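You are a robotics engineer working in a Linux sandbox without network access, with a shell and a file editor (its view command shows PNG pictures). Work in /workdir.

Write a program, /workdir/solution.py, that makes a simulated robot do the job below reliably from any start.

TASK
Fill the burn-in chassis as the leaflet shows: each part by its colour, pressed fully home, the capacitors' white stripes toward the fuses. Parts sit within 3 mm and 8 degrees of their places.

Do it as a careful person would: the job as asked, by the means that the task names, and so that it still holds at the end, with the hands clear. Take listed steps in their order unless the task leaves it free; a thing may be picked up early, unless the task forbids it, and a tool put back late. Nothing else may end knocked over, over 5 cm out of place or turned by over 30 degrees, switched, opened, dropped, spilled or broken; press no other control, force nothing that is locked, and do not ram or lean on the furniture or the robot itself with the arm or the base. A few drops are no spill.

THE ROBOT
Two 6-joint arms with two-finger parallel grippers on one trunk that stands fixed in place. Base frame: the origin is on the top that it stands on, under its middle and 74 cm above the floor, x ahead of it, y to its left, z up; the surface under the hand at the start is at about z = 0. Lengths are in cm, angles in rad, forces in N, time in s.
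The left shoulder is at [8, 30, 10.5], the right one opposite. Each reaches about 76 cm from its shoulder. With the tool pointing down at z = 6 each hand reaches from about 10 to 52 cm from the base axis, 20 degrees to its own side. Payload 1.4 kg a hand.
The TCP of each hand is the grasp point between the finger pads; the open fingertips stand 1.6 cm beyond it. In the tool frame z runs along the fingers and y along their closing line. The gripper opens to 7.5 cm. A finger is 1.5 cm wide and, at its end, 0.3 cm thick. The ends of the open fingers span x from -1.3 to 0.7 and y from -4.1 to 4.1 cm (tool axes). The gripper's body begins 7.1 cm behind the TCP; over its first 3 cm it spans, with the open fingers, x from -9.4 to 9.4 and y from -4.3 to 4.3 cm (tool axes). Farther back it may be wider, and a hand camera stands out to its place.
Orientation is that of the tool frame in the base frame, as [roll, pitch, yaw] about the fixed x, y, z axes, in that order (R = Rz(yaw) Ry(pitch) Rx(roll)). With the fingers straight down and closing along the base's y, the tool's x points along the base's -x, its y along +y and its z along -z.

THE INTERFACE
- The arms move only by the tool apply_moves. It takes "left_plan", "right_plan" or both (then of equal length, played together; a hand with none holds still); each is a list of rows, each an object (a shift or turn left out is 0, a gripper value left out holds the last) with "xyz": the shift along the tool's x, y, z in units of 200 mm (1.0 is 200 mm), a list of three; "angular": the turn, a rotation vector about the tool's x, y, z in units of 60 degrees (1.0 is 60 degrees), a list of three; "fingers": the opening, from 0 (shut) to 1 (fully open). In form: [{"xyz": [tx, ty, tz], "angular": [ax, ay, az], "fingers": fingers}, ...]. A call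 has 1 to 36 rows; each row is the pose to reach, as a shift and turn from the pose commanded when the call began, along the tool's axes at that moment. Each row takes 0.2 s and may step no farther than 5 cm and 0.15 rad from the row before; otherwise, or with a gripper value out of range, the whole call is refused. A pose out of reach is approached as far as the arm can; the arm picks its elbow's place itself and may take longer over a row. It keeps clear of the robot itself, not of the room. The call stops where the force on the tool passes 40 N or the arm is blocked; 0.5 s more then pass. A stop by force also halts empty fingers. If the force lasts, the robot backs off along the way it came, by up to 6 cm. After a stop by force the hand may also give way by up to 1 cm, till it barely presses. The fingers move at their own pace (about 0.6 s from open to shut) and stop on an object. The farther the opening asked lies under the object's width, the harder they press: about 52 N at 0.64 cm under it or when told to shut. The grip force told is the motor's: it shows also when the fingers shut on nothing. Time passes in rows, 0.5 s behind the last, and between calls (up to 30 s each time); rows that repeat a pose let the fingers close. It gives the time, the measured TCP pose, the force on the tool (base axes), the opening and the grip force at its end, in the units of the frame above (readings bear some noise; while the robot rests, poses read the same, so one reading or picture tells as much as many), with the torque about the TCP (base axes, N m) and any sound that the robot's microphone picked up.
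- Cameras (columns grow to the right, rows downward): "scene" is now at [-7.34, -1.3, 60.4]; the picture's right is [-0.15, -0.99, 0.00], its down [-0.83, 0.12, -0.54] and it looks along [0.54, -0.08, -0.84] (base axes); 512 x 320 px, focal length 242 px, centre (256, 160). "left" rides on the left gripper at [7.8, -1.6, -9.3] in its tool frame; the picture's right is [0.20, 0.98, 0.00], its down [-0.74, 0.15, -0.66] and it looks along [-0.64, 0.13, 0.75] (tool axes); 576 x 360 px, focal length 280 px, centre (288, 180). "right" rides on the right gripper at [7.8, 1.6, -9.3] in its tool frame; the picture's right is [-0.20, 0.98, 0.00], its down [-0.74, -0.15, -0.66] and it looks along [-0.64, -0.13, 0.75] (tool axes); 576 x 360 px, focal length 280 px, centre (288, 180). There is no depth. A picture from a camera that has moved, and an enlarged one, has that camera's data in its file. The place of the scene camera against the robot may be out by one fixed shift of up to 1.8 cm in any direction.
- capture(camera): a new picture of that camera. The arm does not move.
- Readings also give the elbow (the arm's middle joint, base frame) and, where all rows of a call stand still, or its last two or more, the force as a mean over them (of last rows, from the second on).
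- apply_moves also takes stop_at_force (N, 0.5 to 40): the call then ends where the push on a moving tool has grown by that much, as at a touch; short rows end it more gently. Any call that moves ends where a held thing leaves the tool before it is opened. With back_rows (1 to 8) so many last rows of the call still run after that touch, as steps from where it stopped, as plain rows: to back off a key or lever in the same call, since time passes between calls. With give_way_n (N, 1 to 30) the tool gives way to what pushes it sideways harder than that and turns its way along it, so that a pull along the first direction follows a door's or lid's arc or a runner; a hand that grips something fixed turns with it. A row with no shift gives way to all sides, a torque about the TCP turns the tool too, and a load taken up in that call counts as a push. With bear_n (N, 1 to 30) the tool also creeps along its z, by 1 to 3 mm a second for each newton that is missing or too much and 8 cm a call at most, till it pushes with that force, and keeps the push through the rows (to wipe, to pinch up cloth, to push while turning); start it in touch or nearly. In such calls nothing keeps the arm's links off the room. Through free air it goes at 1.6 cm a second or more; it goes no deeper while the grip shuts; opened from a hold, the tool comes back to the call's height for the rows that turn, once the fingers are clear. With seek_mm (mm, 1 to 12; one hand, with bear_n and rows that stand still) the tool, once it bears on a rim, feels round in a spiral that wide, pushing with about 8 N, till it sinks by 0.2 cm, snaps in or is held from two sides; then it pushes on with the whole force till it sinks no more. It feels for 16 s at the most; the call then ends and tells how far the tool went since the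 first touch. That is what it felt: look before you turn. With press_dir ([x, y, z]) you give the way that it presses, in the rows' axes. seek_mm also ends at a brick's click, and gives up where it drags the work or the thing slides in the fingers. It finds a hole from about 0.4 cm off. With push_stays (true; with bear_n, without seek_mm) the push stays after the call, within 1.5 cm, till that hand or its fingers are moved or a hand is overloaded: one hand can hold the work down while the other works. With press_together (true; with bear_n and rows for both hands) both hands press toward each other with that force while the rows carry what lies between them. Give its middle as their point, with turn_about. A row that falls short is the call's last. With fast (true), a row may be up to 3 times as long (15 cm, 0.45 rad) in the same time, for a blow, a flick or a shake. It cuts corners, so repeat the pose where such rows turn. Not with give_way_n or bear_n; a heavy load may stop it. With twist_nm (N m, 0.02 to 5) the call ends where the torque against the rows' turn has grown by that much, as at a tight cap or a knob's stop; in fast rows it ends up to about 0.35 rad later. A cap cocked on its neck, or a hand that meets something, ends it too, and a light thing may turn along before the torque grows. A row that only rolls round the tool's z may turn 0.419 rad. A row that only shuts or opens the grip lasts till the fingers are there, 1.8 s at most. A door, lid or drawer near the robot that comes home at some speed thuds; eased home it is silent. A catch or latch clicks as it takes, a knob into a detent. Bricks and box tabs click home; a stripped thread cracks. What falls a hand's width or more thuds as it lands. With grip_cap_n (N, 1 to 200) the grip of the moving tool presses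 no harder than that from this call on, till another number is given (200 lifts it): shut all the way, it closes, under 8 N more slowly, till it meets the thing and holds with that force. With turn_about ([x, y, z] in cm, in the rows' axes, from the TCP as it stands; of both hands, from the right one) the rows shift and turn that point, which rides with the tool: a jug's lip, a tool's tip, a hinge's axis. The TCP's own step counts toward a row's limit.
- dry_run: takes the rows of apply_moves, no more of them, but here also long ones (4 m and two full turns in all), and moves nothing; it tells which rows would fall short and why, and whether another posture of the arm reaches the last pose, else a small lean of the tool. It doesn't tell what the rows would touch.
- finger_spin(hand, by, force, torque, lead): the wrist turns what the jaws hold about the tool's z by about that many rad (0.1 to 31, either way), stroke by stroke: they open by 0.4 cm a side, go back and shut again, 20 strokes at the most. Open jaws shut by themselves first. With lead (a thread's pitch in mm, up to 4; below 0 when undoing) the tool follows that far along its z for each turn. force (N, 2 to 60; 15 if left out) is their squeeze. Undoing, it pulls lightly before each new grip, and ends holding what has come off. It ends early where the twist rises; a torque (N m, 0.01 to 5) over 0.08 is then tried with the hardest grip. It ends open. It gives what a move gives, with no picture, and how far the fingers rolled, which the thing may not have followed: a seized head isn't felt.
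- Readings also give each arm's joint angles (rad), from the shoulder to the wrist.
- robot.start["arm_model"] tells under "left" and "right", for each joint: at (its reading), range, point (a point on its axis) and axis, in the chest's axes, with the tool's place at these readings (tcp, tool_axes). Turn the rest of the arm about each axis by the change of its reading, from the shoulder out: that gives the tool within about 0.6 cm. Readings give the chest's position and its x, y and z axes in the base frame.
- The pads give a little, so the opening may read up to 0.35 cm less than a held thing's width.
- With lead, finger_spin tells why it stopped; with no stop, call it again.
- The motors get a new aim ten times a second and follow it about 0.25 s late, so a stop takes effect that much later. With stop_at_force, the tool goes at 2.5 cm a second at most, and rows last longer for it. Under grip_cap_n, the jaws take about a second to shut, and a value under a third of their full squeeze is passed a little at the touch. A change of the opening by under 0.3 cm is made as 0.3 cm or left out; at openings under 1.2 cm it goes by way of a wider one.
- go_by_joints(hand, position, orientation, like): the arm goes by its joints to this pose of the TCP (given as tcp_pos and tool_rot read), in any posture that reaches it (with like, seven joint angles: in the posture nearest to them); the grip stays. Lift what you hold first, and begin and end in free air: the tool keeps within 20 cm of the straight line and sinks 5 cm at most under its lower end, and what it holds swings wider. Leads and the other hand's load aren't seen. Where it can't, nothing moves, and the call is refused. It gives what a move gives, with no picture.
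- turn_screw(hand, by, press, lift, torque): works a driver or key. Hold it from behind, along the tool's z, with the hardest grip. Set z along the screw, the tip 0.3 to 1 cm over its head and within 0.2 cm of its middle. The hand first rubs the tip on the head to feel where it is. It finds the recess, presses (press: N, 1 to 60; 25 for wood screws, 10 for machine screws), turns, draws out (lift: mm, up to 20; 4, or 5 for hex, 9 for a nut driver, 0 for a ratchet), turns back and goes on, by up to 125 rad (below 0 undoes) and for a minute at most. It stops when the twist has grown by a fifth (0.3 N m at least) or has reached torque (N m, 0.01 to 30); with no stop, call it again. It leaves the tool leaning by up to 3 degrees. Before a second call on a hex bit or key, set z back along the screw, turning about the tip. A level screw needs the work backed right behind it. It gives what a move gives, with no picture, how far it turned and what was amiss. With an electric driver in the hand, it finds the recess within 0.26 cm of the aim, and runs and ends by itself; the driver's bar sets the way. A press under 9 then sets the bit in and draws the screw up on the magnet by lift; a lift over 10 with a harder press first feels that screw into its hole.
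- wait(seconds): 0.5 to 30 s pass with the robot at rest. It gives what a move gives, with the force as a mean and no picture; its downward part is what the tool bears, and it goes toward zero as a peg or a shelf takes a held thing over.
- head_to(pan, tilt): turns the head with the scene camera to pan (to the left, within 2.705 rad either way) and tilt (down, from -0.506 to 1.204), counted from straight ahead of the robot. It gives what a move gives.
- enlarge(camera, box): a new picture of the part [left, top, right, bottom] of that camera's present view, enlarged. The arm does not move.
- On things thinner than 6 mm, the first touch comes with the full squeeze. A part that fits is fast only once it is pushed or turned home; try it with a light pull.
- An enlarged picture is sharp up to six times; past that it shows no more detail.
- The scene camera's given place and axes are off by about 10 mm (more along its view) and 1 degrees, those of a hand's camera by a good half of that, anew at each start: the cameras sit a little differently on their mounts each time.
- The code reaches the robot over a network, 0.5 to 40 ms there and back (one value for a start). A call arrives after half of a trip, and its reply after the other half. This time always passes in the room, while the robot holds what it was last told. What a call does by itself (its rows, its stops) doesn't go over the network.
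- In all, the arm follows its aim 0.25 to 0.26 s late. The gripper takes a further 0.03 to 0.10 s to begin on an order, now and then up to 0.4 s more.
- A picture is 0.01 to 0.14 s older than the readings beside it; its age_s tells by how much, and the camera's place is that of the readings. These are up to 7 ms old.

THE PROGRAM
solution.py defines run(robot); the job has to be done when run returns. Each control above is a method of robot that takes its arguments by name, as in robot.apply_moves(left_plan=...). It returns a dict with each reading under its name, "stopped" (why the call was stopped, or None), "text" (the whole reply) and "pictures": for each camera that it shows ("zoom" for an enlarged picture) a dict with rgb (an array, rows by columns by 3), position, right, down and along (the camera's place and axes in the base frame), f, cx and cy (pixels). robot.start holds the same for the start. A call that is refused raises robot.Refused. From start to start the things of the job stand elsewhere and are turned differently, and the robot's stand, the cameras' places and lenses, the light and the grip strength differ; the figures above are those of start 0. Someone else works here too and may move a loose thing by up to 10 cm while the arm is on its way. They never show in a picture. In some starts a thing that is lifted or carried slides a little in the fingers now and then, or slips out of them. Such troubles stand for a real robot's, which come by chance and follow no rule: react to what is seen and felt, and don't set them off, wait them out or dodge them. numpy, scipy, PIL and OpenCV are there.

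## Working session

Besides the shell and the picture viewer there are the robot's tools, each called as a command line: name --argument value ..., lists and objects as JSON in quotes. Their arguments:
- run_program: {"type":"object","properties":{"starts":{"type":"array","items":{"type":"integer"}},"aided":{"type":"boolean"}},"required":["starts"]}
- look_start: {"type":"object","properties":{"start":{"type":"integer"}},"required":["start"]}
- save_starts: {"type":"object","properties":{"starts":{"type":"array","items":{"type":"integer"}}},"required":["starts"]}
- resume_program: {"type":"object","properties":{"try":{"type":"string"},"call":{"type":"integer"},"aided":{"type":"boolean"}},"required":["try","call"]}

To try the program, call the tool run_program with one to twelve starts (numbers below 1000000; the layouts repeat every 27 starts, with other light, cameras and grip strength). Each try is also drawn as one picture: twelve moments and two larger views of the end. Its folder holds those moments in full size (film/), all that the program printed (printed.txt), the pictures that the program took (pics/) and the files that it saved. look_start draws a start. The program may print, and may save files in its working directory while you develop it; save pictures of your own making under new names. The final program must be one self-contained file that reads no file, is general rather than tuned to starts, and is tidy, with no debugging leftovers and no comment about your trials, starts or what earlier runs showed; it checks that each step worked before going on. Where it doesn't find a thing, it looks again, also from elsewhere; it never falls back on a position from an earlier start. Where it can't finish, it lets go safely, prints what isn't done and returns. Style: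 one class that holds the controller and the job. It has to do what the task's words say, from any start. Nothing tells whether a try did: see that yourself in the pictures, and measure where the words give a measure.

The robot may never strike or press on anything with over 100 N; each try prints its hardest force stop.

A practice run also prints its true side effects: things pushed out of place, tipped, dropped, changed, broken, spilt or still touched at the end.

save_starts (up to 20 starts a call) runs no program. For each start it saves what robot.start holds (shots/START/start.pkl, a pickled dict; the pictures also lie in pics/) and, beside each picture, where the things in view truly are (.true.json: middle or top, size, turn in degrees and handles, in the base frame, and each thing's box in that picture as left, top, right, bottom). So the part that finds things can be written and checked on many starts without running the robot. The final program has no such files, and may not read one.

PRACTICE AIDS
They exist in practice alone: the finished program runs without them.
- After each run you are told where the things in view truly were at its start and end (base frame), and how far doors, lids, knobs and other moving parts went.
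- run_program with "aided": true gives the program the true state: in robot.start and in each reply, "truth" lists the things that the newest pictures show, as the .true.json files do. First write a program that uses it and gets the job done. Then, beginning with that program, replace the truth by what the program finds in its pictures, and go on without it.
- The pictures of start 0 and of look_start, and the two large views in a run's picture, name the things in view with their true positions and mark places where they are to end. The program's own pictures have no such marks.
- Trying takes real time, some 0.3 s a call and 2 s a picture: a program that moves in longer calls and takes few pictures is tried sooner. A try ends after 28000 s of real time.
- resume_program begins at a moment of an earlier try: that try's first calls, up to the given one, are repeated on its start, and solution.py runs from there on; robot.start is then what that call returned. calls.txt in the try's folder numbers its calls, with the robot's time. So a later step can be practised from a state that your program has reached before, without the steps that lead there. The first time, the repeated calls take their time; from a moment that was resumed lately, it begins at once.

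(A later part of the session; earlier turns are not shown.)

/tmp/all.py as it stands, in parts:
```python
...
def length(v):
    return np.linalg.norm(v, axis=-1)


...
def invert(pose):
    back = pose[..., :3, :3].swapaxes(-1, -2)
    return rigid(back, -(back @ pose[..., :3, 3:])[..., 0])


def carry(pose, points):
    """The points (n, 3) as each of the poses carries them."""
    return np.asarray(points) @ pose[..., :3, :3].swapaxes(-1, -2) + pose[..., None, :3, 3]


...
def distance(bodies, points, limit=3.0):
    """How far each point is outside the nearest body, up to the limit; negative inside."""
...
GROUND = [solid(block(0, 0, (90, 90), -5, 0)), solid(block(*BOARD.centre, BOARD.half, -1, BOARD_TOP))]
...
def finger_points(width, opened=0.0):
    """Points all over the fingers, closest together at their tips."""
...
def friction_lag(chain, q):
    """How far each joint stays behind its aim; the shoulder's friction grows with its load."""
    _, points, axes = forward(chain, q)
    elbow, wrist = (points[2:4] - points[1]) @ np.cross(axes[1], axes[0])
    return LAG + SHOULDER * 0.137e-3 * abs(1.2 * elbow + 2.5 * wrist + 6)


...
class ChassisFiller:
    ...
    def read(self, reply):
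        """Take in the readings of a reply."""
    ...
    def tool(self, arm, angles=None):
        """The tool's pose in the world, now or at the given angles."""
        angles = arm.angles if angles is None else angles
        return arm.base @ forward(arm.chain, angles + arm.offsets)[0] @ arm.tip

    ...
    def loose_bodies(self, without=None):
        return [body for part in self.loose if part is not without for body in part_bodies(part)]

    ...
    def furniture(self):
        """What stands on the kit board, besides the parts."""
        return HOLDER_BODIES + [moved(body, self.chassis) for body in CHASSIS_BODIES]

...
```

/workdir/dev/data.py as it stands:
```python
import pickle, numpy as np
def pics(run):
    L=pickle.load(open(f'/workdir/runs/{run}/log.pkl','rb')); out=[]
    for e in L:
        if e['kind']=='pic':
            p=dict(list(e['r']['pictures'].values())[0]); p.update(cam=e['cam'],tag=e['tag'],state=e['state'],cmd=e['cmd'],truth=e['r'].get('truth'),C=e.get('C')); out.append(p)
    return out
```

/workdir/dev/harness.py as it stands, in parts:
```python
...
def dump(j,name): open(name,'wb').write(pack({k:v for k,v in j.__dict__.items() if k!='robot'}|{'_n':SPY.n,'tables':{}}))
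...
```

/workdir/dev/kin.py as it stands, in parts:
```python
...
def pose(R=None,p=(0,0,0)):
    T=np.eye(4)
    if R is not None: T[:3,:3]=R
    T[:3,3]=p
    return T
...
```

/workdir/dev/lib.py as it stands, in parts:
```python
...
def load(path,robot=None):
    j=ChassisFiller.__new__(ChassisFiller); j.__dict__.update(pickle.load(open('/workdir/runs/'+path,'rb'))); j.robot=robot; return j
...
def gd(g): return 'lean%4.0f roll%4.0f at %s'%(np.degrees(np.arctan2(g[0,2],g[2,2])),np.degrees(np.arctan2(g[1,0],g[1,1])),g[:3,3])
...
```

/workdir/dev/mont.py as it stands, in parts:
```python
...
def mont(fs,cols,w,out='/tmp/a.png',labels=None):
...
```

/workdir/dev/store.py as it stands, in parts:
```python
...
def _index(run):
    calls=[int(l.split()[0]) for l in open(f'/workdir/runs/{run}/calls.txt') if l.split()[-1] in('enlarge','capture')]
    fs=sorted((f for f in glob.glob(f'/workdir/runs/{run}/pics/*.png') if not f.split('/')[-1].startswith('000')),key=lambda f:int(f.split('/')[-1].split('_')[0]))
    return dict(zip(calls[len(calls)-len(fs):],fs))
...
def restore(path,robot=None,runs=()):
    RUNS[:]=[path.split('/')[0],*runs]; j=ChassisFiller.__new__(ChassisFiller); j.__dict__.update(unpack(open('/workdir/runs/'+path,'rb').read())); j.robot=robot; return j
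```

```bash
cd /workdir/runs && cat > ../dev/lg.sh <<'E'
#!/bin/bash
# lg.sh RUN from to
awk -v a=$2 -v b=$3 '{n=substr($0,2,4)+0; if(n>=a&&n<=b){gsub(/  +/," "); print substr($0,1,170)}}' /workdir/runs/$1/out.txt
E
chmod +x ../dev/lg.sh; ../dev/lg.sh 031_start13 60 200; echo; ../dev/lg.sh 031_start23 70 200
```

```text
[ 74 103.9] prepared [('blu', 'fus', '1.42'), ('yel', 'fus', '1.44'), ('blu', 'fus', '1.27'), ('yel', 'fus', '1.42'), ('red', 'lin', '1.07'), ('ora', 'rel', '1.19'), ('bl
[ 74 103.9] PICK C1 left blue [17.99 18.41 1.25] cost 2.69 onward 2.06 lean 120 roll 90 at [-0.77 0. 1.24] tilt 29 open 4.1
[ 76 114.5] located blue capacitor [17.98 18.44 1.35] [-0.24 0.97 -0.03] m 1.08 err [0.18 0.05 0.03]
[ 82 122.2] ** Setback: the fingers did not get round the part
[ 90 128.1] survey 13
[ 90 128.1] PICK C1 right blue [ 3.9 -21.16 2.37] cost 2.78 onward 1.55 lean -90 roll 30 at [0.89 0. 1.1 ] tilt 6 open 3.1
[ 92 135.0] located blue capacitor [ 4.29 -21.26 2.37] [-0.73 -0.68 0.02] m 0.90 err [-0.13 -0.26 0.38]
[ 94 140.0] located blue capacitor [ 4.41 -20.95 2.28] [-0.73 -0.68 0. ] m 0.52 err [-0.01 0.06 0.28]
[ 100 147.7] ** Setback: the fingers did not get round the part
[ 108 155.4] survey 13
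[ 108 155.4] PICK C1 left blue [17.98 18.44 1.35] cost 3.09 onward 1.65 lean-120 roll -90 at [0.77 0. 1.54] tilt 32 open 4.1
[ 110 162.4] located blue capacitor [17.87 18.47 1.33] [-0.24 0.97 0.03] m 1.08 err [0.07 0.08 0.05]
[ 117 170.8] closed left w 2.39 lean-120 roll -90 at [0.79 0. 1.26] miss [-0.02 -0.26 0. ]
[ 119 172.7] held lean-119 roll -92 at [ 1.02 -0.04 1.07] score 0.96 share 0.97 shown 0.98 moved 0.40
[ 119 172.7] err [0.24 0.05 0.36]
[ 119 172.7] PASS left cost 1.66
[ 119 172.7] meeting [-0.55 -0.4 0.66 -0.51 1. -1.73] lean 18 roll 0 at [0.61 0. 1.77] room 0.65
[ 121 177.8] held lean-118 roll -92 at [ 1.02 -0.03 1.06] score 0.90 share 0.98 shown 0.98 moved 0.02
[ 121 177.8] err [0.18 0.12 0.23]
[ 124 186.3] offered [-0.06 -0.23 -0.28 -0.2 -0.17 -0.22]
[ 126 187.7] offered [-0.09 0.09 0.07 0.02 -0.63 0.26]
[ 132 195.0] closed right w 2.39 lean 18 roll -0 at [0.59 0. 1.66] miss [-0.08 0.02 0.14]
[ 136 199.1] held lean 19 roll -1 at [0.78 0.02 1.57] score 0.71 share 0.98 shown 0.89 moved 0.26
[ 136 199.1] err [ 0.18 -0.01 0.17]
[ 137 203.7] SEAT C1 right lean 19 roll -1 at [0.78 0.02 1.57]
[ 139 210.4] align right [(0.3,), (0.8, 250, 0.99)] [0.8 0.36 0.21] [([37.5, -6.0, 2.5], -90.0)]
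[ 140 210.4] held lean 19 roll -0 at [0.76 0.02 1.6 ] score 0.69 share 0.99 shown 0.88 moved 0.05
[ 140 210.4] err [0.65 0.35 0.51]
[ 140 210.4] ** Setback: the part cannot be seated with this grip
[ 142 214.5] held lean 19 roll -0 at [0.76 0.02 1.59] score 0.61 share 0.87 shown 0.88 moved 0.02
[ 142 214.5] err [-0.16 -0.08 0.27]
[ 142 214.5] PASS right cost 3.55
[ 142 214.5] meeting [ 1.09 -0.78 1.12 -1.32 -0.37 -1.61] lean -90 roll -90 at [0.89 0. 1.1 ] room 0.54
[ 144 220.9] held lean 19 roll -1 at [0.76 0.02 1.59] score 0.66 share 0.98 shown 0.85 moved 0.00
[ 144 220.9] err [ 0.14 -0.08 0.05]
[ 146 225.1] offered [-0.07 0.11 -0.03 0.49 1.6 0.5 ]
[ 148 226.6] offered [ 0.03 0. 0.17 0.62 -0.34 -0.22]
[ 153 232.5] closed left w 2.36 lean -90 roll -89 at [0.83 0. 1.12] miss [ 0.05 0.02 -0.06]
[ 157 236.5] held lean -90 roll -88 at [ 0.85 -0.01 1.2 ] score 0.81 share 0.98 shown 0.94 moved 0.12
[ 157 236.5] err [0.17 0.04 0.16]
[ 159 244.7] PASS left cost 2.34
[ 159 244.7] meeting [-0.58 -0.29 0.65 -0.27 0.67 -1.6 ] lean 18 roll 30 at [0.61 0. 2.32] room 0.83
[ 161 247.0] held lean -90 roll -88 at [ 0.84 -0.01 1.2 ] score 0.83 share 0.99 shown 0.94 moved 0.01
[ 161 247.0] err [0.14 0.01 0.13]
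[ 164 255.6] offered [ 0.09 -0.1 -0.13 -1.1 -0.94 -1.25]
[ 166 257.2] offered [-0.05 0.04 0.09 0.13 -0.09 0.34]
[ 172 264.5] closed right w 2.38 lean 18 roll 30 at [0.8 0. 2.13] miss [-0.18 0.04 0.2 ]
[ 176 268.2] held lean 18 roll 30 at [0.9 0.01 2.11] score 0.68 share 0.99 shown 0.88 moved 0.12
[ 176 268.2] err [0.16 0.01 0.06]
[ 177 272.4] SEAT C1 right lean 18 roll 30 at [0.9 0.01 2.11]
[ 180 278.5] held lean 19 roll 30 at [0.91 0.01 2.11] score 0.66 share 0.93 shown 0.90 moved 0.02
[ 180 278.5] err [0.7 0.31 0.59]
[ 183 281.1] pins [ 1.21 2.23 9.64 -0.13 0.46 -0.06] grip [0.87 0. 2.16] err [0.8 0.41 0.06]
[ 184 282.3] !! apply_moves stopped in row 3 (right hand): the force on the tool passed its limit at 40 N (the readings are from after the stop); the commanded pose is no
[ 185 283.0] ** Setback: stopped in row 3 (right hand): the force on the tool passed its limit at 40 N (the readings are from after the stop); the commanded pose is now t
[ 185 283.0] ** Setback: the pose is out of reach
[ 186 283.0] held lean 18 roll 30 at [0.89 0.01 2.1 ] score 0.69 share 0.97 shown 0.91 moved 0.08
[ 186 283.0] err [0.79 0.18 0.58]
[ 186 283.0] SEAT C1 right lean 18 roll 30 at [0.89 0.01 2.1 ]
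[ 189 285.0] held lean 18 roll 30 at [0.9 0.01 2.1 ] score 0.68 share 0.98 shown 0.90 moved 0.01
[ 189 285.0] err [0.81 0.27 0.64]
[ 192 287.7] pins [ 4.07 3.73 15.79 0.63 -1.24 0.91] grip [0.86 0.01 2.16] err [0.71 0.32 0.08]
[ 195 289.8] pins [-3.79 -3.43 0.8 -1.26 1.36 0.16] grip [0.86 0.01 2.16] err [0.84 0.39 0.08]
[ 198 292.0] align right [(0.3, 150, 0.99)] [0.6 0.1 0.11] [([37.5, -6.0, 2.5], -90.0)]
[ 198 292.0] pins [-1.42 -0.32 0.69 -0.7 1.02 0.21] grip [0.85 0.01 2.17] err [0.68 0.11 0.07]

[ 73 108.4] prepared [('blu', 'fus', '0.92'), ('blu', 'cap', '0.84'), ('bro', 'cap', '0.74'), ('ora', 'rel', '0.96'), ('yel', 'fus', '1.34'), ('ora', 'rel', '0.88'), ('re
[ 73 108.4] PICK C1 right blue [ 3.96 18.49 2.04] cost 5.77 onward 2.69 lean -60 roll 0 at [-0.77 0. 2.04] tilt 32 open 3.5
[ 75 121.2] located blue capacitor [ 3.92 18.56 2.16] [0. 1. 0.03] m 0.80 err [0.12 0.09 0.18]
[ 83 130.4] ** Setback: the fingers did not close on the part
[ 91 138.5] survey 13
[ 91 138.5] PICK C1 left blue [ 3.92 18.56 2.16] cost 4.55 onward 1.25 lean 120 roll 60 at [-0.77 0. 2.04] tilt 35 open 4.1
[ 93 144.6] located blue capacitor [ 4.12 18.7 2.06] [ 0.03 1. -0.03] m 0.90 err [0.13 0.13 0.05]
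[ 93 144.6] ** Setback: the part does not lie as it seemed to
[ 100 149.7] survey 13
[ 100 149.7] PICK C1 right blue [ 12.26 -24.44 2.08] cost 6.00 onward 2.50 lean 90 roll 75 at [0.89 0. 1.3 ] tilt 5 open 3.1
[ 102 157.2] located blue capacitor [ 12.23 -24.56 2.15] [-0.18 -0.98 0.02] m 1.03 err [ 0.05 -0.19 0.16]
[ 109 165.7] ** Setback: the fingers did not get round the part
[ 117 173.6] survey 13
[ 117 173.6] PICK C1 right blue [ 12.23 -24.56 2.15] cost 6.83 onward 2.50 lean 90 roll 75 at [0.89 0. 1.6 ] tilt 5 open 3.1
[ 119 181.0] located blue capacitor [ 12.2 -24.56 2.17] [-0.17 -0.98 0.03] m 1.01 err [ 0.03 -0.19 0.19]
[ 126 189.5] ** Setback: the fingers did not get round the part
[ 134 197.5] survey 13
[ 134 197.5] PICK C2 right brown [ 12.35 -14.97 2.17] cost 3.17 onward 2.38 lean 75 roll 165 at [0.86 0. 1.53] tilt 23 open 3.5
[ 137 206.4] located brown capacitor [ 12.31 -15.17 2.25] [-0.34 0.94 -0.01] m 0.86 err [-0.03 -0.06 0.15]
[ 144 215.1] closed right w 2.38 lean -90 roll -60 at [0.97 0. 0.6 ] miss [0.07 0.15 0.17]
[ 146 217.0] held lean -92 roll -60 at [0.82 0.01 0.76] score 0.59 share 0.83 shown 0.84 moved 0.28
[ 146 217.0] err [-0.04 -0.07 0.1 ]
[ 146 217.0] PASS right cost 2.31
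[ 146 217.0] meeting [ 0.21 -0.09 0.41 -0.58 -0.95 1.07] lean 36 roll -90 at [1.16 0. 2.04] room 0.64
[ 148 223.6] held lean -91 roll -60 at [0.83 0.01 0.75] score 0.63 share 0.94 shown 0.79 moved 0.04
[ 148 223.6] err [0.1 0.08 0.16]
[ 150 228.8] offered [ 0.03 -0.47 -0.31 -0.77 0.36 -1.72]
[ 152 230.4] offered [ 0. 0.09 0.06 0.01 -0.06 0.58]
[ 158 237.4] closed left w 2.38 lean 36 roll -90 at [1.02 0. 1.99] miss [ 0.11 -0.06 0.07]
[ 162 241.3] held lean 39 roll -91 at [ 1.1 -0.05 1.77] score 0.60 share 0.70 shown 0.81 moved 0.36
[ 162 241.3] err [ 0.16 -0.21 -0. ]
[ 163 246.3] SEAT C2 left lean 39 roll -91 at [ 1.1 -0.05 1.77]
[ 165 249.6] align left [(0.3, 103, 0.53), (0.8,), (2.0,)] [0. 0. 0.] [([32.5, -21.0, 2.5], -90.0)]
[ 166 249.6] held lean 39 roll -91 at [ 1.11 -0.05 1.72] score 0.49 share 0.91 shown 0.66 moved 0.06
[ 166 249.6] err [ 0.08 -0.11 0.05]
[ 169 252.2] align left [(0.3, 142, 0.68), (0.8, 140, 0.67), (2.0, 140, 0.67)] [0. 0. 0.] [([32.5, -21.0, 2.5], -90.0)]
[ 169 252.2] pins [ 1.81 2.18 1.64 -0.43 0.11 0.74] grip [ 1.09 -0.03 1.79] err [ 0.09 -0.16 -0.14]
[ 172 254.3] align left [(0.3, 134, 0.64), (0.8, 138, 0.66), (2.0, 139, 0.67)] [-0.29 -0.15 0.03] [([32.5, -21.0, 2.5], -90.0)]
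[ 172 254.3] pins [ 0.61 -0.35 1.94 -1.31 -0.2 -1.22] grip [ 1.08 -0.03 1.81] err [-0.24 -0.33 -0.11]
[ 173 256.8] press (16,)
[ 174 258.7] F [-4.4 4.5 14.5]
[ 176 259.8] align left [(0.3, 157, 0.67), (0.8, 158, 0.68), (2.0, 157, 0.68)] [-0.29 -0.15 0.03] [([32.5, -21.0, 2.5], -90.0)]
[ 176 259.8] pins [ 0.3 -0.75 -4.82 -0.74 0.39 0.01] grip [ 1.03 -0.03 1.84] err [-0.15 -0.29 -0.08]
[ 176 259.8] press (21, 27, 33)
[ 179 265.7] F [-2.8 3.3 35.7]
[ 183 270.4] PRESS C2
[ 185 272.5] align left [(0.3, 137, 0.79)] [ 0.02 -0.14 -0.23] [([32.5, -21.0, 2.5], -90.0)]
[ 185 272.5] proud 0.06 left tilt 34 drift [-0.04 0.08 0.08] err [ 0.04 -0.16 -0.06]
[ 189 277.0] press (22, 38)
[ 191 280.8] !! apply_moves stopped in row 7 (left hand): the force on the tool passed its limit at 46 N (the readings are from after the stop); the commanded pose is now
[ 194 282.8] proud -0.04 left tilt 35 drift [-0.2 -0.04 0.07] err [ 0.14 -0.16 -0.06]
[ 194 282.8] DONE C2 err [ 0.14 -0.16 -0.06]
[ 194 282.8] PICK C3 left brown [ 4.16 24.63 2. ] cost 5.76 onward 1.79 lean -75 roll 30 at [0.86 0. 1.37] tilt 21 open 4.1
[ 196 286.5] located brown capacitor [ 3.87 24.48 2.15] [ 0. -1. 0.02] m 0.67 err [-0.13 -0.05 0.06]
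```

```bash
cd /workdir/runs && ls 031_start13 | head -20; sed -n 76,86p 031_start13/calls.txt | cut -c1-300; cat ../dev/lib.py ../dev/store.py; grep -c "get round" 031*/out.txt
```

```text
calls.txt
end.pkl
film
film.png
out.txt
pics
printed.txt
s100.pkl
s1027.pkl
s1040.pkl
s108.pkl
s1159.pkl
s1173.pkl
s1175.pkl
s1187.pkl
s119.pkl
s1199.pkl
s1238.pkl
s1240.pkl
s1253.pkl
76 114.5 s enlarge
77 116.8 s apply_moves
78 118.2 s apply_moves
79 119.3 s apply_moves
80 119.3 s enlarge
81 121.1 s apply_moves
82 122.2 s apply_moves
83 124.6 s apply_moves
84 128.1 s apply_moves
85 128.1 s enlarge
86 128.2 s enlarge
import glob,sys,pickle,time
sys.path.insert(0,'/workdir/dev')
open('/tmp/all.py','w').write(''.join(open(_f).read() for _f in sorted(glob.glob('/workdir/src/*.py')))); exec(compile(open('/tmp/all.py').read(),'/tmp/all.py','exec'))
from data import pics
from mont import mont
np.set_printoptions(suppress=True,linewidth=200,precision=2)
def overlay(view,shape,pose,img=None,col=(255,0,255),k=1):
    if img is None: img=cv2.resize((view.rgb[...,::-1]*255).clip(0,255).astype(np.uint8),None,fx=k,fy=k,interpolation=cv2.INTER_CUBIC)
    P,n=outline(view,shape,pose); uv,z=project(view,P)
    if len(uv):
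        vis=z<lookup(view.depth,uv[None])[0]+.3
        for p,v in zip((uv+.5)*k-.5,vis): cv2.circle(img,tuple(int(x) for x in (p*8).round()),6,col if v else (120,120,120),-1,cv2.LINE_AA,3)
    if shape.name!='chassis':
        kd=KINDS[shape.name]
        for x,y,_,_ in kd.pins:
            a=(project(view,carry(pose,[[x,y,kd.half[2]],[x,y,kd.half[2]+kd.pin]]))[0]+.5)*k-.5; cv2.line(img,*[tuple(int(t) for t in (p*8).round()) for p in a],(0,255,0),1,cv2.LINE_AA,3)
    return img
def wire(view,bodies,img,k=1,col=(0,255,255)):
    for b in bodies:
        P=b.points; on=np.abs(P@b.planes[:,:3].T+b.planes[:,3])<2e-3
        for i in range(len(P)):
            for j in range(i):
                if (on[i]&on[j]).sum()>=2:
                    uv,z=project(view,P[[i,j]])
                    if z.min()>1: cv2.line(img,*[tuple(int(t) for t in ((p+.5)*k-.5).round().clip(-9999,9999)) for p in uv],col,1,cv2.LINE_AA)
    return img
def readT(s,h): return rigid(Rotation.from_euler('xyz',s[h+'_tool_rot']).as_matrix(),s[h+'_tcp_pos'])
def bgr(p,k=1): return cv2.resize(p['rgb'][...,::-1].copy(),None,fx=k,fy=k,interpolation=cv2.INTER_CUBIC)
def load(path,robot=None):
    j=ChassisFiller.__new__(ChassisFiller); j.__dict__.update(pickle.load(open('/workdir/runs/'+path,'rb'))); j.robot=robot; return j
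import json
from mont import picfile
def oldview(run,n,pose,gains):
    f=picfile(run,n); p=json.load(open(f[:-4]+'.json')); p['rgb']=cv2.imread(f)[...,::-1]
    if 'f' not in p: print(p.keys())
    return make_view(p,pose,gains)
def G(lean,roll,at): return rigid(about(EY,np.radians(lean))@about(EZ,np.radians(roll)),at)
def gd(g): return 'lean%4.0f roll%4.0f at %s'%(np.degrees(np.arctan2(g[0,2],g[2,2])),np.degrees(np.arctan2(g[1,0],g[1,1])),g[:3,3])
exec(open('/workdir/dev/store.py').read())


# ---- dev: compact pickles; views are rebuilt from the pictures of the runs in RUNS
import pickle,glob,json,zlib,io,functools
RUNS=[]
@functools.lru_cache(8)
def _index(run):
    calls=[int(l.split()[0]) for l in open(f'/workdir/runs/{run}/calls.txt') if l.split()[-1] in('enlarge','capture')]
    fs=sorted((f for f in glob.glob(f'/workdir/runs/{run}/pics/*.png') if not f.split('/')[-1].startswith('000')),key=lambda f:int(f.split('/')[-1].split('_')[0]))
    return dict(zip(calls[len(calls)-len(fs):],fs))
def _view(n,pose,gains,depth):
    f=next(_index(r)[n] for r in RUNS if n in _index(r)); p=json.load(open(f[:-4]+'.json')); p['rgb']=cv2.imread(f)[...,::-1]
    v=_make_view(p,pose,gains); v.n=n; v.gains=gains
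    v.depth=cv2.resize(np.frombuffer(zlib.decompress(depth),np.float16).reshape(v.size[::-1]//2).astype(np.float32),tuple(v.size),interpolation=cv2.INTER_NEAREST); return v
def _witness(view,name,colour,pose): return None
def _shape(name): return SHAPES[name]
_make_view=make_view; _mkwitness=witness
class Pk(pickle.Pickler):
    def persistent_id(s,o):
        if type(o) is Record:
            d=vars(o)
            if 'hsv' in d: return ('_view',(o.n,o.pose,o.gains,zlib.compress(o.depth[::2,::2].astype(np.float16).tobytes(),1)))
            if 'pieces' in d and o.name in SHAPES: return ('_shape',(o.name,))
class Un(pickle.Unpickler):
    def persistent_load(s,p): return globals()[p[0]](*p[1])
def pack(o): b=io.BytesIO(); Pk(b,4).dump(o); return b.getvalue()
def unpack(b): return Un(io.BytesIO(b)).load()
def records(run):
    RUNS[:]=[run]; f=open(f'/workdir/runs/{run}/vis.pkl','rb')
    while True:
        try: yield pickle.load(f)
        except EOFError: return
def restore(path,robot=None,runs=()):
    RUNS[:]=[path.split('/')[0],*runs]; j=ChassisFiller.__new__(ChassisFiller); j.__dict__.update(unpack(open('/workdir/runs/'+path,'rb').read())); j.robot=robot; return j
031_start13/out.txt:30
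031_start16/out.txt:1
031_start23/out.txt:13
031_start25/out.txt:3
031_start27/out.txt:2
031_start3/out.txt:5
031_start5/out.txt:3
031_start8/out.txt:21
```

```bash
cd /workdir && cat > dev/t23.py <<'E'
exec(open('/workdir/dev/lib.py').read())
import re,os
fs=[];lab=[]
for d in sorted(glob.glob(f'/workdir/runs/{sys.argv[1]}*')):
    run=d.split('/')[-1]; seen=[]
    for l in open(d+'/out.txt'):
        if sys.argv[2] in l:
            n=int(l[1:5]); j=restore(f'{run}/s{n}.pkl')
            arm=min(j.arms,key=lambda a:j.tool(a)[2,3]); T=j.tool(arm)
            if not j.loose: continue
            p=min(j.loose,key=lambda p:length(p.pose[:3,3]-T[:3,3]))
            if any(length(T[:3,3]-s)<.5 for s in seen): continue
            seen.append(T[:3,3])
            pts=carry(T,finger_points(arm.width))
            print(run[9:],n,arm.name[0],p.colour[:3],p.shape.name[:3],p.pose[:3,3].round(1),gd(invert(T)@p.pose),'F',arm.force.round(),'lag',((arm.aim-arm.q)*1000).round(),'lim %.2f'%np.minimum(arm.q-arm.chain.low,arm.chain.high-arm.q).min(),'room g%.1f f%.1f l%.1f'%(distance(GROUND,pts).min(),distance(j.furniture(),pts).min(),distance(j.loose_bodies(p),pts).min()),'w%.1f'%arm.width)
            k=max(x for x in _index(run) if x<=n); fs.append(_index(run)[k]); lab.append(f'{run[9:]} {n}')
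mont(fs[:20],5,380,labels=lab[:20])
E
python3 dev/t23.py 031 "get round"
```

```text
13 82 l blu cap [18.  18.4  1.3] lean 120 roll  89 at [-1.01  0.32  2.11] F [-4.  3.  7.] lag [-14.  40.  17. -46. -11.  -4.] lim 0.56 room g0.2 f2.5 l3.0 w4.1
13 100 r blu cap [  4.4 -20.9   2.3] lean 121 roll-104 at [-0.47 -0.53  2.1 ] F [-1. -1.  7.] lag [  6.  30.  15. -19.  36.   1.] lim 0.37 room g0.2 f0.6 l0.1 w4.1
13 284 l bro cap [12.1 34.7  2.1] lean -91 roll-166 at [-0.01 -0.81  0.67] F [6. 0. 2.] lag [ 11. -28. -36. -52. -25.  17.] lim 0.45 room g0.3 f3.0 l2.2 w4.1
13 304 l bro cap [11.3 35.1  2.1] lean -91 roll 166 at [ 0.1  -0.06  1.25] F [-4.  2.  7.] lag [ -7.  29. -41. -46. -37.  -0.] lim 0.73 room g0.2 f3.0 l2.6 w4.1
13 331 l bro cap [10.1 33.4  2.3] lean -91 roll 150 at [ 0.45 -0.6   0.57] F [9. 1. 1.] lag [  6. -29. -33. -35. -21.  14.] lim 0.49 room g0.3 f3.0 l0.6 w4.1
13 349 l bro cap [ 9.3 33.9  2.3] lean -91 roll 120 at [-0.01 -0.7   0.5 ] F [6. 0. 2.] lag [  8. -21. -41. -30. -35.  14.] lim 0.32 room g0.3 f3.0 l0.2 w4.1
13 366 l bro cap [ 8.8 34.1  2.3] lean -90 roll 105 at [ 0.38 -0.53  0.43] F [ 6. -0. -0.] lag [ 11. -31. -39. -31. -21.  16.] lim 0.49 room g0.3 f3.0 l0.5 w4.1
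13 383 l bro cap [ 8.4 34.3  2.4] lean-106 roll -90 at [ 0.22 -0.52  0.72] F [6. 1. 1.] lag [  9. -27. -46. -32.  -7.  14.] lim 0.35 room g0.3 f3.0 l0.4 w4.1
13 498 l yel fus [ -7.  -18.9   4. ] lean -51 roll 105 at [ 17.15 -13.67   9.09] F [-4.  4.  0.] lag [ 26.  -3. -15.  57.  26.  78.] lim 0.31 room g3.0 f3.0 l3.0 w3.5
13 515 r yel fus [ -7.  -18.9   4. ] lean  51 roll 109 at [17.88 -5.14 -8.85] F [4. 0. 2.] lag [  2. -15.   4.  -4. -18. -13.] lim 0.62 room g3.0 f3.0 l3.0 w2.3
13 560 l ora rel [ 5.4 32.1  2.4] lean -73 roll  15 at [1.63 1.16 1.18] F [-8. -0. 12.] lag [ 18.  49.   2. -32. -38.  27.] lim 0.78 room g1.1 f3.0 l0.6 w4.2
13 578 l bro cap [ 9.1 34.3  2.2] lean-105 roll 104 at [ 0.45 -0.49  0.83] F [8. 5. 3.] lag [ -4. -20. -30. -23. -11.  -6.] lim 0.28 room g0.2 f3.0 l0.8 w4.1
13 633 l bro cap [ 8.2 35.   2. ] lean-120 roll  18 at [1.1  0.68 1.57] F [-0. -5. 12.] lag [ 36.  29.   7. -67.  24.  38.] lim 0.13 room g0.1 f1.0 l0.2 w4.0
13 650 l ora rel [ 5.4 32.1  2.4] lean -63 roll   9 at [ 1.81  0.04 -0.06] F [ 0. -2. -1.] lag [ 19. -20. -23. -34. -16.  31.] lim 1.03 room g0.3 f3.0 l0.7 w4.0
13 722 r yel fus [ -7.  -18.9   4. ] lean -31 roll -58 at [-16.73  -6.12  -1.49] F [ 4.  1. -0.] lag [ -1. -20.  13. -11. -20. -12.] lim 0.47 room g3.0 f3.0 l3.0 w2.4
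13 739 r yel fus [ -7.  -18.9   4. ] lean -22 roll -53 at [-12.73  -7.34   1.54] F [ 1. -1. -3.] lag [  6. -18.  -7. -14.   9.  -7.] lim 0.49 room g3.0 f3.0 l3.0 w2.4
13 756 l yel fus [ -7.  -18.9   4. ] lean -34 roll 145 at [ 4.48 -5.99 13.55] F [-3.  3.  1.] lag [23. 10. -8. 36. 17. 53.] lim 0.33 room g3.0 f3.0 l3.0 w3.5
13 773 r blu fus [-15.2  16.5   1.4] lean-137 roll  -4 at [ 1.15  7.73 19.31] F [ 0. -2.  2.] lag [  4.   8.   7.  -7. -26.   5.] lim 0.47 room g3.0 f3.0 l3.0 w2.4
13 900 l bro cap [7.5 4.8 5.3] lean -74 roll -59 at [1.42 0.56 0.66] F [ 6. -5.  1.] lag [  1. -22.  -7. -15. -47.  11.] lim 0.28 room g3.0 f0.2 l3.0 w3.5
13 917 l bro cap [7.5 5.2 5.6] lean-104 roll -74 at [1.78 0.54 1.54] F [-4.  4.  2.] lag [ 13.  13.  23. -26. -51.  27.] lim 0.65 room g3.0 f0.2 l3.0 w3.5
13 934 l bro cap [7.5 5.1 5.5] lean -89 roll -88 at [1.38 0.73 0.93] F [ 6. -6.  4.] lag [ 11. -22.  18. -30. -36.  19.] lim 0.40 room g3.0 f0.1 l3.0 w4.1
13 1264 l ora rel [1.6 1.9 5.5] lean -91 roll  89 at [-0.18  0.25  1.91] F [-2.  5.  3.] lag [ 21.  18.   5.  18. -19.  54.] lim 0.07 room g3.0 f0.1 l3.0 w3.2
16 503 r blu fus [-6.5 15.7  3.3] lean -22 roll 112 at [-2.78  0.19  8.44] F [ 5. -3. -1.] lag [ 14. -17.  -3. -14. -73.  11.] lim 0.43 room g3.0 f3.0 l3.0 w2.7
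23 109 r blu cap [ 12.2 -24.6   2.1] lean  74 roll  76 at [ 0.82 -0.27  2.52] F [-1.  3. 10.] lag [-13.  44.  25. -34. -24. -15.] lim 0.57 room g1.7 f0.0 l2.0 w3.1
23 216 l blu cap [ 4.1 18.7  2.1] lean-135 roll -86 at [-7.83  0.01  8.33] F [ 6. -3.  0.] lag [  3. -25.   8.  -5.  25.  -8.] lim 0.53 room g3.0 f3.0 l3.0 w2.2
23 232 l ora rel [ 4.3 31.7  3. ] lean   2 roll -55 at [-7.91 -8.58  4.5 ] F [5. 0. 0.] lag [  1. -19.  16.  -4.   0.  -8.] lim 0.45 room g3.0 f3.0 l3.0 w2.2
23 249 l yel fus [-16.6  28.2   1.4] lean  61 roll  16 at [-3.95  5.22 10.87] F [ 4. -1.  1.] lag [  4. -19.  14.  -2.  -5. -14.] lim 0.33 room g3.0 f3.0 l3.0 w2.2
23 266 l blu fus [-5.6 21.3  2.5] lean -55 roll -20 at [-1.66  4.32 11.26] F [-4.  1. -1.] lag [ -0.  19. -24.  15.  -4.  12.] lim 0.49 room g3.0 f3.0 l3.0 w2.2
23 304 r blu cap [ 12.3 -24.4   2.1] lean  75 roll  75 at [0.34 0.46 1.34] F [-2. -1.  2.] lag [ 11.  10.  40.  37. -31.  28.] lim 0.54 room g0.7 f0.0 l3.0 w3.1
23 333 r blu cap [ 13.4 -24.7   2.2] lean  91 roll  31 at [ 0.4  -0.12  0.93] F [-1.  1.  2.] lag [  4.   8.  34.  17. -17.  -1.] lim 0.44 room g0.5 f0.2 l3.0 w3.5
23 1142 l ora rel [ 4.4 31.8  2.1] lean-105 roll   2 at [0.67 0.3  0.93] F [ 3. -3.  0.] lag [-12. -27.  26.  20.  20. -28.] lim 0.10 room g0.3 f0.5 l3.0 w4.4
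23 1200 l ora rel [12.7 11.8  2.2] lean-119 roll  -3 at [ 1.23 -0.78  1.49] F [10. -6. -0.] lag [  6. -80. 110. -29.  35.   5.] lim 0.27 room g0.3 f0.0 l3.0 w4.4
23 1290 l blu fus [-6.6 21.1  4.1] lean  92 roll  -3 at [9.47 2.05 4.56] F [ 3. -1.  1.] lag [ -8. -40.  24. -22.  18. -17.] lim 0.61 room g3.0 f3.0 l3.0 w2.7
25 509 l blu fus [-7.1 18.9  4.1] lean  24 roll-150 at [  6.93 -10.16  -6.82] F [-3. 10.  2.] lag [ -7.  15. -23. -48.   1.   1.] lim 0.50 room g3.0 f3.0 l3.0 w3.5
25 524 l blu fus [-7.1 18.9  4.1] lean  22 roll-148 at [  4.97 -10.04  -2.71] F [-2.  6.  5.] lag [ -4.  15.   5. -40.  34.  24.] lim 0.45 room g3.0 f3.0 l3.0 w3.5
25 539 l blu fus [-7.1 18.9  4.1] lean  20 roll-150 at [  5.42 -10.73  -4.89] F [-5. 10.  1.] lag [ -8.  16. -21. -56.  41.  26.] lim 0.46 room g3.0 f3.0 l3.0 w3.5
27 653 l ora rel [13.  26.1  2. ] lean -76 roll  -0 at [ 0.32 -0.13  0.67] F [ 9. -3.  1.] lag [  3. -25.  10. -12.  -9.   5.] lim 0.66 room g0.2 f1.4 l3.0 w4.4
27 1167 r red lin [ 17.  -32.    0.7] lean 104 roll 180 at [-0.89  0.02  2.01] F [-13.   2.   2.] lag [  6.  34.  33. -46. -11.  11.] lim 0.25 room g0.0 f3.0 l3.0 w4.1
3 850 r red lin [  7.5 -29.2   1.7] lean -75 roll 180 at [-0.07  0.03  2.72] F [-3.  0. 12.] lag [ -7.  64.  35. -41.  26.  -0.] lim 0.67 room g1.7 f0.1 l3.0 w3.7
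3 929 r red lin [  7.6 -29.3   1.5] lean -61 roll   0 at [ 0.07 -0.14  3.22] F [-11.   6.  16.] lag [-26.  77.  28. -75.  30.  24.] lim 0.97 room g1.8 f-0.0 l3.0 w3.7
5 82 r blu cap [12.7 15.1  2.2] lean -76 roll-104 at [0.49 0.57 1.23] F [2. 2. 6.] lag [ -4.  30.   4. -47.  15.  -7.] lim 0.80 room g0.2 f0.9 l3.0 w4.1
5 117 r blu fus [-17.8  20.1   1.1] lean 143 roll  14 at [ 1.92 -0.47 12.71] F [2. 0. 2.] lag [  6. -17.  -1. -40. -23.  -7.] lim 0.62 room g3.0 f3.0 l3.0 w2.3
5 265 r bro cap [ 12.5 -19.4   2.1] lean-105 roll -90 at [ 1.03 -0.01  2.79] F [-2.  4.  9.] lag [-17.  45.  29. -24. -19. -16.] lim 0.58 room g1.8 f0.1 l3.0 w3.1
8 183 l bro cap [23.8 26.5  1.4] lean -90 roll 152 at [1.04 0.88 1.02] F [-10.   5.   3.] lag [ -5.  30.  16. -55.  14.  -6.] lim 0.28 room g0.1 f3.0 l2.9 w4.1
8 847 r bro cap [  7.1 -22.1   2.6] lean 105 roll  76 at [-0.81 -1.18  2.62] F [-2.  1.  8.] lag [-26.  45.  38. -34.  32. -24.] lim 0.61 room g2.3 f0.8 l2.3 w3.1
8 864 l blu cap [12.1 21.4  2. ] lean 120 roll  76 at [-0.47 -0.35  2.46] F [-3.  2.  2.] lag [-11.  36. -13.  -8.  15.  -6.] lim 0.73 room g1.4 f0.3 l3.0 w3.5
8 895 l blu fus [-15.7  23.5   1.6] lean 155 roll 176 at [ 16.35 -11.52  -3.26] F [ 5. -2.  1.] lag [-12. -16.  11. -27.  14. -17.] lim 0.58 room g3.0 f3.0 l3.0 w2.3
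8 910 l blu fus [-15.7  23.5   1.6] lean 161 roll-177 at [ 15.01 -12.    -2.58] F [ 5. -4.  0.] lag [ -3.  -9.   9. -36.  18. -17.] lim 0.63 room g3.0 f3.0 l3.0 w2.3
8 925 l blu fus [-15.7  23.5   1.6] lean 157 roll 175 at [15.42 -8.84 -1.61] F [ 4. -1.  0.] lag [ -8. -10.  11. -36.  -8.   7.] lim 0.61 room g3.0 f3.0 l3.0 w2.3
8 940 l blu fus [-15.7  23.5   1.6] lean 155 roll 174 at [16.02 -0.74 -1.94] F [ 1. -0. -2.] lag [-11.  -4.  -6. -30.  -8.  15.] lim 0.72 room g3.0 f3.0 l3.0 w2.3
8 965 r bro cap [  7.3 -22.2   2.4] lean 103 roll  91 at [-1.6  -0.73  1.18] F [-0. -1.  2.] lag [-20.  21.   9. -19.  19. -26.] lim 0.59 room g0.4 f0.4 l3.0 w3.1
8 1013 r bro cap [  7.  -22.1   2.4] lean 105 roll 106 at [-0.87 -1.24  1.65] F [-1. -0.  3.] lag [-26.  26.  14. -16.  35. -17.] lim 0.64 room g1.2 f0.4 l2.2 w4.1
8 1064 l blu fus [-15.7  23.5   1.6] lean 133 roll 154 at [12.08  3.76  0.99] F [ 3. -3.  1.] lag [  1. -11.  14. -27.  12. -15.] lim 0.66 room g3.0 f3.0 l3.0 w2.4
8 1081 l blu fus [-15.7  23.5   1.6] lean 148 roll 162 at [13.49  1.46 -0.2 ] F [ 3. -1.  1.] lag [  1. -12.   7. -18.  -0.  11.] lim 0.64 room g3.0 f3.0 l3.0 w2.4
8 1097 l blu fus [-15.7  23.5   1.6] lean 130 roll 152 at [12.7   1.28  2.16] F [ 0. -1. -1.] lag [  2. -16. -10. -14.  15.   9.] lim 0.58 room g3.0 f3.0 l3.0 w2.4
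8 1112 l blu fus [-15.7  23.5   1.6] lean 129 roll 155 at [10.96  0.63  4.79] F [ 3. -0. -0.] lag [ -2. -13.   4. -25.  25.  13.] lim 0.63 room g3.0 f3.0 l3.0 w2.4
8 1226 r bro cap [  6.4 -22.1   2.3] lean 104 roll 106 at [-0.96 -0.87  1.87] F [-2.  1.  1.] lag [-22.  24.  26.   9.  27.  -8.] lim 0.74 room g0.5 f0.4 l1.6 w3.5
8 1247 r bro cap [  6.5 -21.8   2.2] lean 105 roll 165 at [-0.43 -0.58  1.53] F [-4.  1.  3.] lag [-20.  30.  21.  24.  18.  12.] lim 0.44 room g0.2 f0.2 l0.9 w3.5
8 1264 l blu cap [-23.4   9.6   1.4] lean 119 roll  60 at [-1.24  0.11  1.39] F [3. 2. 6.] lag [-10.  19.  15. -34.  18. -18.] lim 0.92 room g0.2 f3.0 l3.0 w4.1
8 1295 l blu fus [-15.7  23.5   1.6] lean 161 roll-176 at [13.77 -6.67 -0.09] F [ 1. -3.  1.] lag [  5. -15.  12. -24.   4. -12.] lim 0.58 room g3.0 f3.0 l3.0 w2.4
```

View /tmp/a.png

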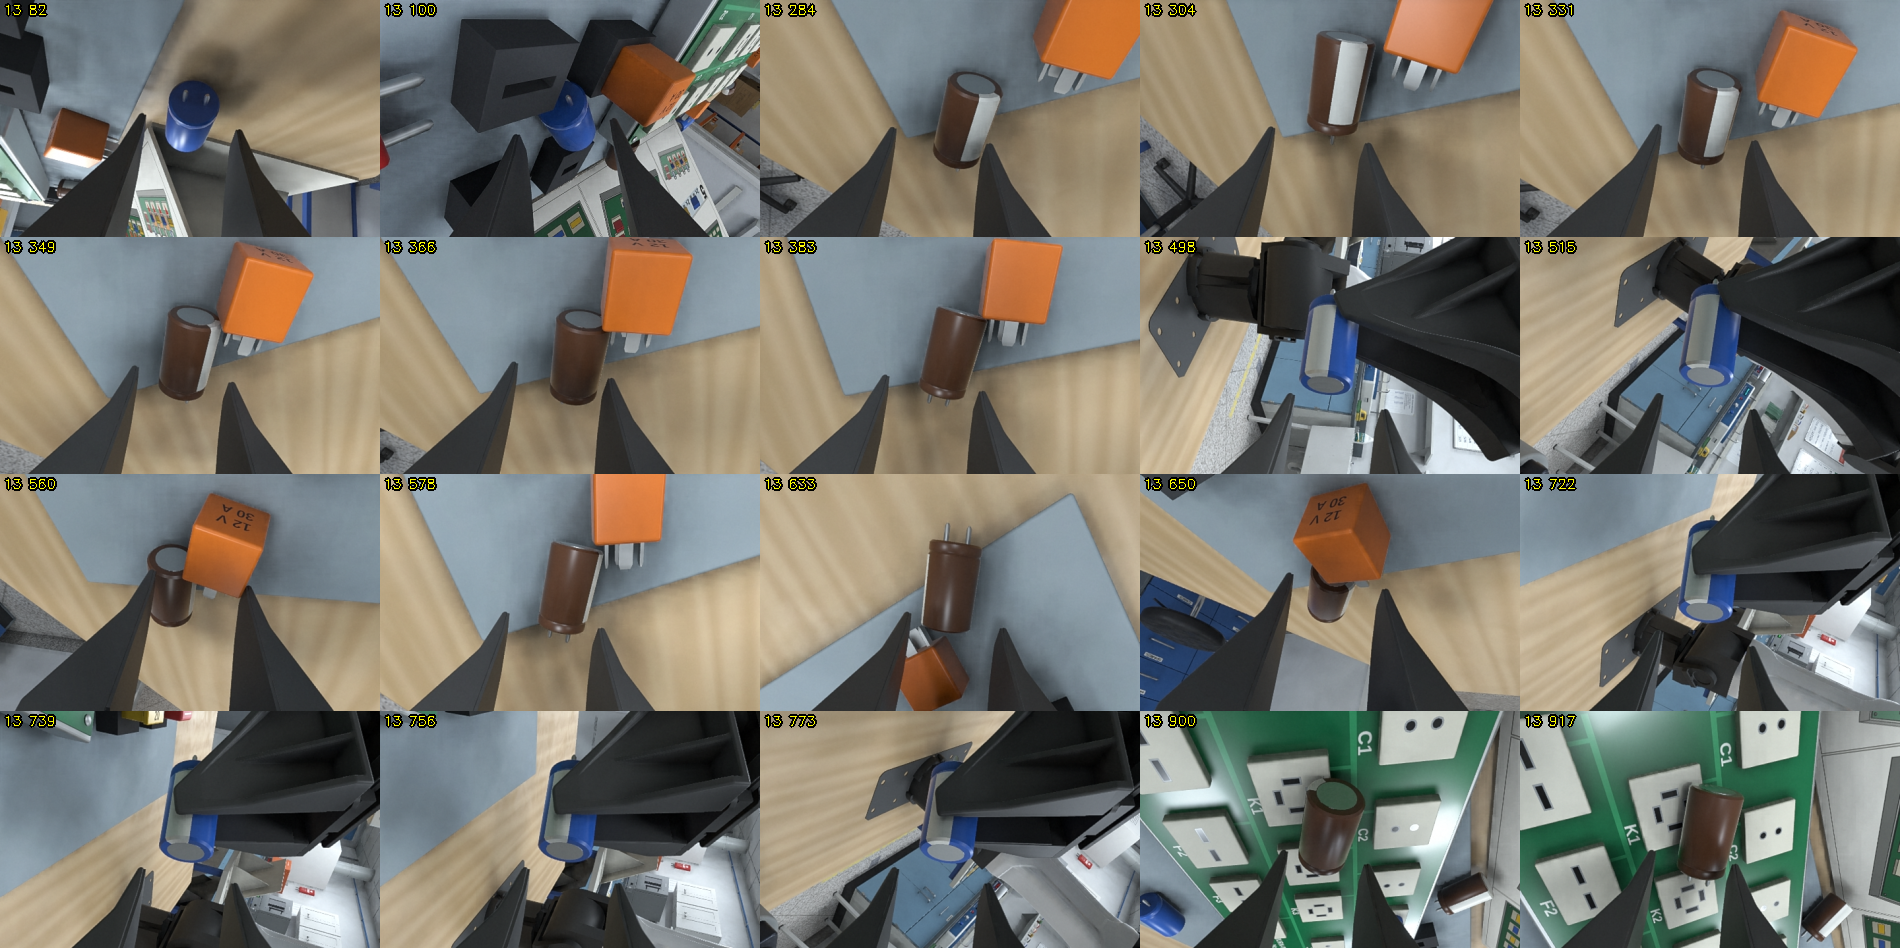

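```bash
cd /workdir && cat > dev/t24.py <<'E'
exec(open('/workdir/dev/lib.py').read())
class U2(pickle.Unpickler):
    def persistent_load(s,p): return None
for d in sorted(glob.glob(f'/workdir/runs/{sys.argv[1]}*')):
    run=d.split('/')[-1]; L={'left':[],'right':[]}
    for l in open(d+'/out.txt'):
        if any('] '+w in l for w in('PASS','SEAT','PICK')):
            n=int(l[1:5]); s=U2(open(f'{d}/s{n}.pkl','rb')).load()
            for a in s['arms']:
                L[a.name].append(tuple((a.aim-a.q)*a.sense*1000))
    for k,v in L.items():
        v=np.array(list(set(v))); print(run[9:],k[0],len(v),'med',np.median(v,0).round(),'p10',np.percentile(v,10,0).round(),'p90',np.percentile(v,90,0).round())
E
python3 dev/t24.py 031
```

```text
13 l 54 med [ 8. 18.  8.  0. 16. 15.] p10 [ 1.  5. -5. -8. -2. -2.] p90 [13. 27. 32. 18. 23. 24.]
13 r 54 med [ 5. 11.  8.  9.  7.  5.] p10 [-2.  1. -5.  3.  2. -0.] p90 [10. 20. 15. 15. 12. 14.]
16 l 36 med [ 3.  7. 11.  9. 10.  7.] p10 [1. 4. 3. 7. 7. 4.] p90 [ 7. 25. 21. 13. 13. 11.]
16 r 36 med [ 5. 14. 13. 10. 10.  9.] p10 [2. 7. 9. 6. 5. 4.] p90 [ 8. 24. 16. 15. 14. 13.]
23 l 42 med [ 3. 10.  7. 10. 12. 10.] p10 [-1.  3. -4. -7.  4. -1.] p90 [30. 26. 19. 28. 28. 26.]
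23 r 41 med [ 8. 22. 11. 18. 14. 13.] p10 [-2.  8.  1. 10. -2.  2.] p90 [16. 31. 19. 25. 20. 21.]
25 l 57 med [ 4. 10. 11.  6.  8. 10.] p10 [-3.  1.  2. -1.  4.  4.] p90 [10. 21. 18. 15. 13. 16.]
25 r 57 med [ 5. 14. 16. 11.  8.  8.] p10 [-7.  5.  5.  3.  1. -4.] p90 [12. 25. 27. 20. 13. 14.]
27 l 47 med [ 5. 11. 11. 12.  8.  8.] p10 [-2.  2. -2.  3.  4.  4.] p90 [10. 24. 18. 17. 14. 14.]
27 r 46 med [ 4. 12. 13. 10.  9.  6.] p10 [-1.  6.  3.  5.  3.  1.] p90 [ 9. 24. 24. 18. 14. 13.]
3 l 38 med [ 3. 12. 12. 11. 14. 12.] p10 [-3.  3. -1.  6.  8.  3.] p90 [ 9. 24. 25. 17. 25. 23.]
3 r 38 med [ 5. 15. 14. 10.  7.  7.] p10 [0. 5. 1. 4. 1. 4.] p90 [ 8. 23. 24. 19. 12. 12.]
5 l 43 med [ 1.  4.  6. 10.  7.  8.] p10 [-8. -3. -7. -1.  3. -3.] p90 [ 7. 13. 18. 17. 12. 13.]
5 r 43 med [ 3. 16. 15.  8. 10. 10.] p10 [-2.  1.  6.  2.  3.  4.] p90 [ 9. 27. 29. 19. 14. 17.]
8 l 45 med [ 6.  9. 12.  9. 11. 12.] p10 [-3.  1.  1. -1.  3.  6.] p90 [ 9. 18. 23. 17. 16. 19.]
8 r 42 med [11. 12. 10. -2. 25.  8.] p10 [ 4.  4. -6. -6. 11.  2.] p90 [19. 27. 27. 14. 32. 15.]
```

```bash
cd /workdir && cat > dev/t24.py <<'E'
exec(open('/workdir/dev/lib.py').read())
import re
class U2(pickle.Unpickler):
    def persistent_load(s,p): return None
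D={}
for d in sorted(glob.glob(f'/workdir/runs/{sys.argv[1]}*')):
    run=d.split('/')[-1]; L={'left':set(),'right':set()}
    for l in open(d+'/out.txt'):
        if any('] '+w in l for w in('PASS','SEAT','PICK')):
            n=int(l[1:5]); s=U2(open(f'{d}/s{n}.pkl','rb')).load()
            for a in s['arms']:
                L[a.name].add(tuple(np.r_[(a.aim-a.q)*1000,a.sense,a.q,friction_lag(a.chain,a.q)*1000].round(3)))
    for k,v in L.items():
        v=np.array(list(v)); D[run,k]=v; e,s,m=v[:,:6],v[:,6:12],v[:,18:]
        up=np.array([np.median(e[s[:,i]>0,i]) for i in range(6)]); dn=np.array([np.median(e[s[:,i]<0,i]) for i in range(6)])
        res=e-np.where(s>0,up,dn)
        print(run[9:],k[0],len(v),'fric',((up-dn)/2).round(),'bias',((up+dn)/2).round(),'res',np.median(abs(res),0).round())
pickle.dump(D,open('/tmp/lag.pkl','wb'))
E
python3 dev/t24.py 031 2>&1 | grep -v Warn; dev/lg.sh 031_start13 270 305
```

```text
13 l 54 fric [ 5. 10. 12.  7.  9. 10.] bias [  4.  -9. -13.  -9. -10.  11.] res [3. 3. 5. 5. 2. 3.]
13 r 54 fric [ 5. 10.  8.  8.  6.  7.] bias [ 0. -1. -3. -0. -1. -2.] res [3. 5. 5. 3. 3. 5.]
16 l 36 fric [ 3.  8. 11.  9. 10.  8.] bias [-1.  2. -4.  0.  0.  0.] res [1. 2. 6. 1. 1. 2.]
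16 r 36 fric [ 5. 15. 11. 11. 10.  9.] bias [-1. -2. -2. -2. -1.  1.] res [1. 4. 2. 2. 2. 2.]
23 l 42 fric [ 2. 11.  9. 10. 15. 11.] bias [ 0.  2. -3.  0.  4.  0.] res [3. 5. 6. 6. 5. 5.]
23 r 41 fric [ 8. 19. 11.  9. 13. 12.] bias [ 6. -5. -0. 10. -1.  2.] res [2. 5. 4. 5. 6. 2.]
25 l 57 fric [ 4.  9. 11.  8.  9. 10.] bias [ 0. -1.  0. -3.  1.  0.] res [3. 4. 4. 4. 2. 3.]
25 r 57 fric [ 4. 14. 14. 13.  8.  8.] bias [-1.  0. -3. -3.  0. -1.] res [3. 5. 5. 5. 2. 4.]
27 l 47 fric [ 4. 12. 10. 12.  8.  8.] bias [-0. -2. -2.  0. -1. -1.] res [2. 4. 4. 4. 2. 3.]
27 r 46 fric [ 4. 12. 11. 10.  9.  6.] bias [ 2. -0. -4.  0. -1. -1.] res [3. 5. 4. 3. 2. 3.]
3 l 38 fric [ 3. 12. 13. 11. 14. 13.] bias [-1. -1. -1.  1. -1. -4.] res [3. 6. 7. 3. 6. 6.]
3 r 38 fric [ 5. 16. 10.  9.  7.  7.] bias [ 1.  4. -6.  2. -1. -1.] res [2. 4. 5. 4. 2. 2.]
5 l 43 fric [ 3.  3.  5. 12.  8.  8.] bias [-2.  3.  1. -3.  2. -0.] res [2. 4. 6. 3. 3. 3.]
5 r 43 fric [ 4. 16. 14.  7. 10. 10.] bias [ 1.  0. -4.  1. -1.  2.] res [3. 7. 5. 4. 3. 3.]
8 l 45 fric [ 6. 10. 14. 12. 10. 13.] bias [-0.  2. -5. -3.  1. -1.] res [3. 4. 5. 6. 3. 4.]
8 r 42 fric [ 8. 10.  8.  5. 21.  9.] bias [ -3.  -3. -10.  -9.   4.  -2.] res [2. 4. 7. 3. 2. 3.]
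[ 275 385.2] survey 12
[ 275 385.2] PICK C2 left brown [12.29 34.64 1.85] cost 1.88 onward 1.73 lean -90 roll-165 at [0.89 0. 0.8 ] tilt 2 open 4.1
[ 277 391.1] located brown capacitor [12.1 34.66 2.13] [0.52 0.85 0.05] m 0.67 err [0.12 0.13 0.15]
[ 284 399.6] ** Setback: the fingers did not get round the part
[ 295 404.9] survey 12
[ 295 404.9] PICK C2 left brown [12.1 35.83 1.68] cost 2.61 onward 1.86 lean -75 roll -30 at [0.86 0. 0.87] tilt 24 open 4.1
[ 297 411.5] located brown capacitor [11.29 35.11 2.09] [ 0.55 0.83 -0.06] m 0.71 err [0.13 0.06 0.07]
[ 304 420.7] ** Setback: the fingers did not get round the part
```

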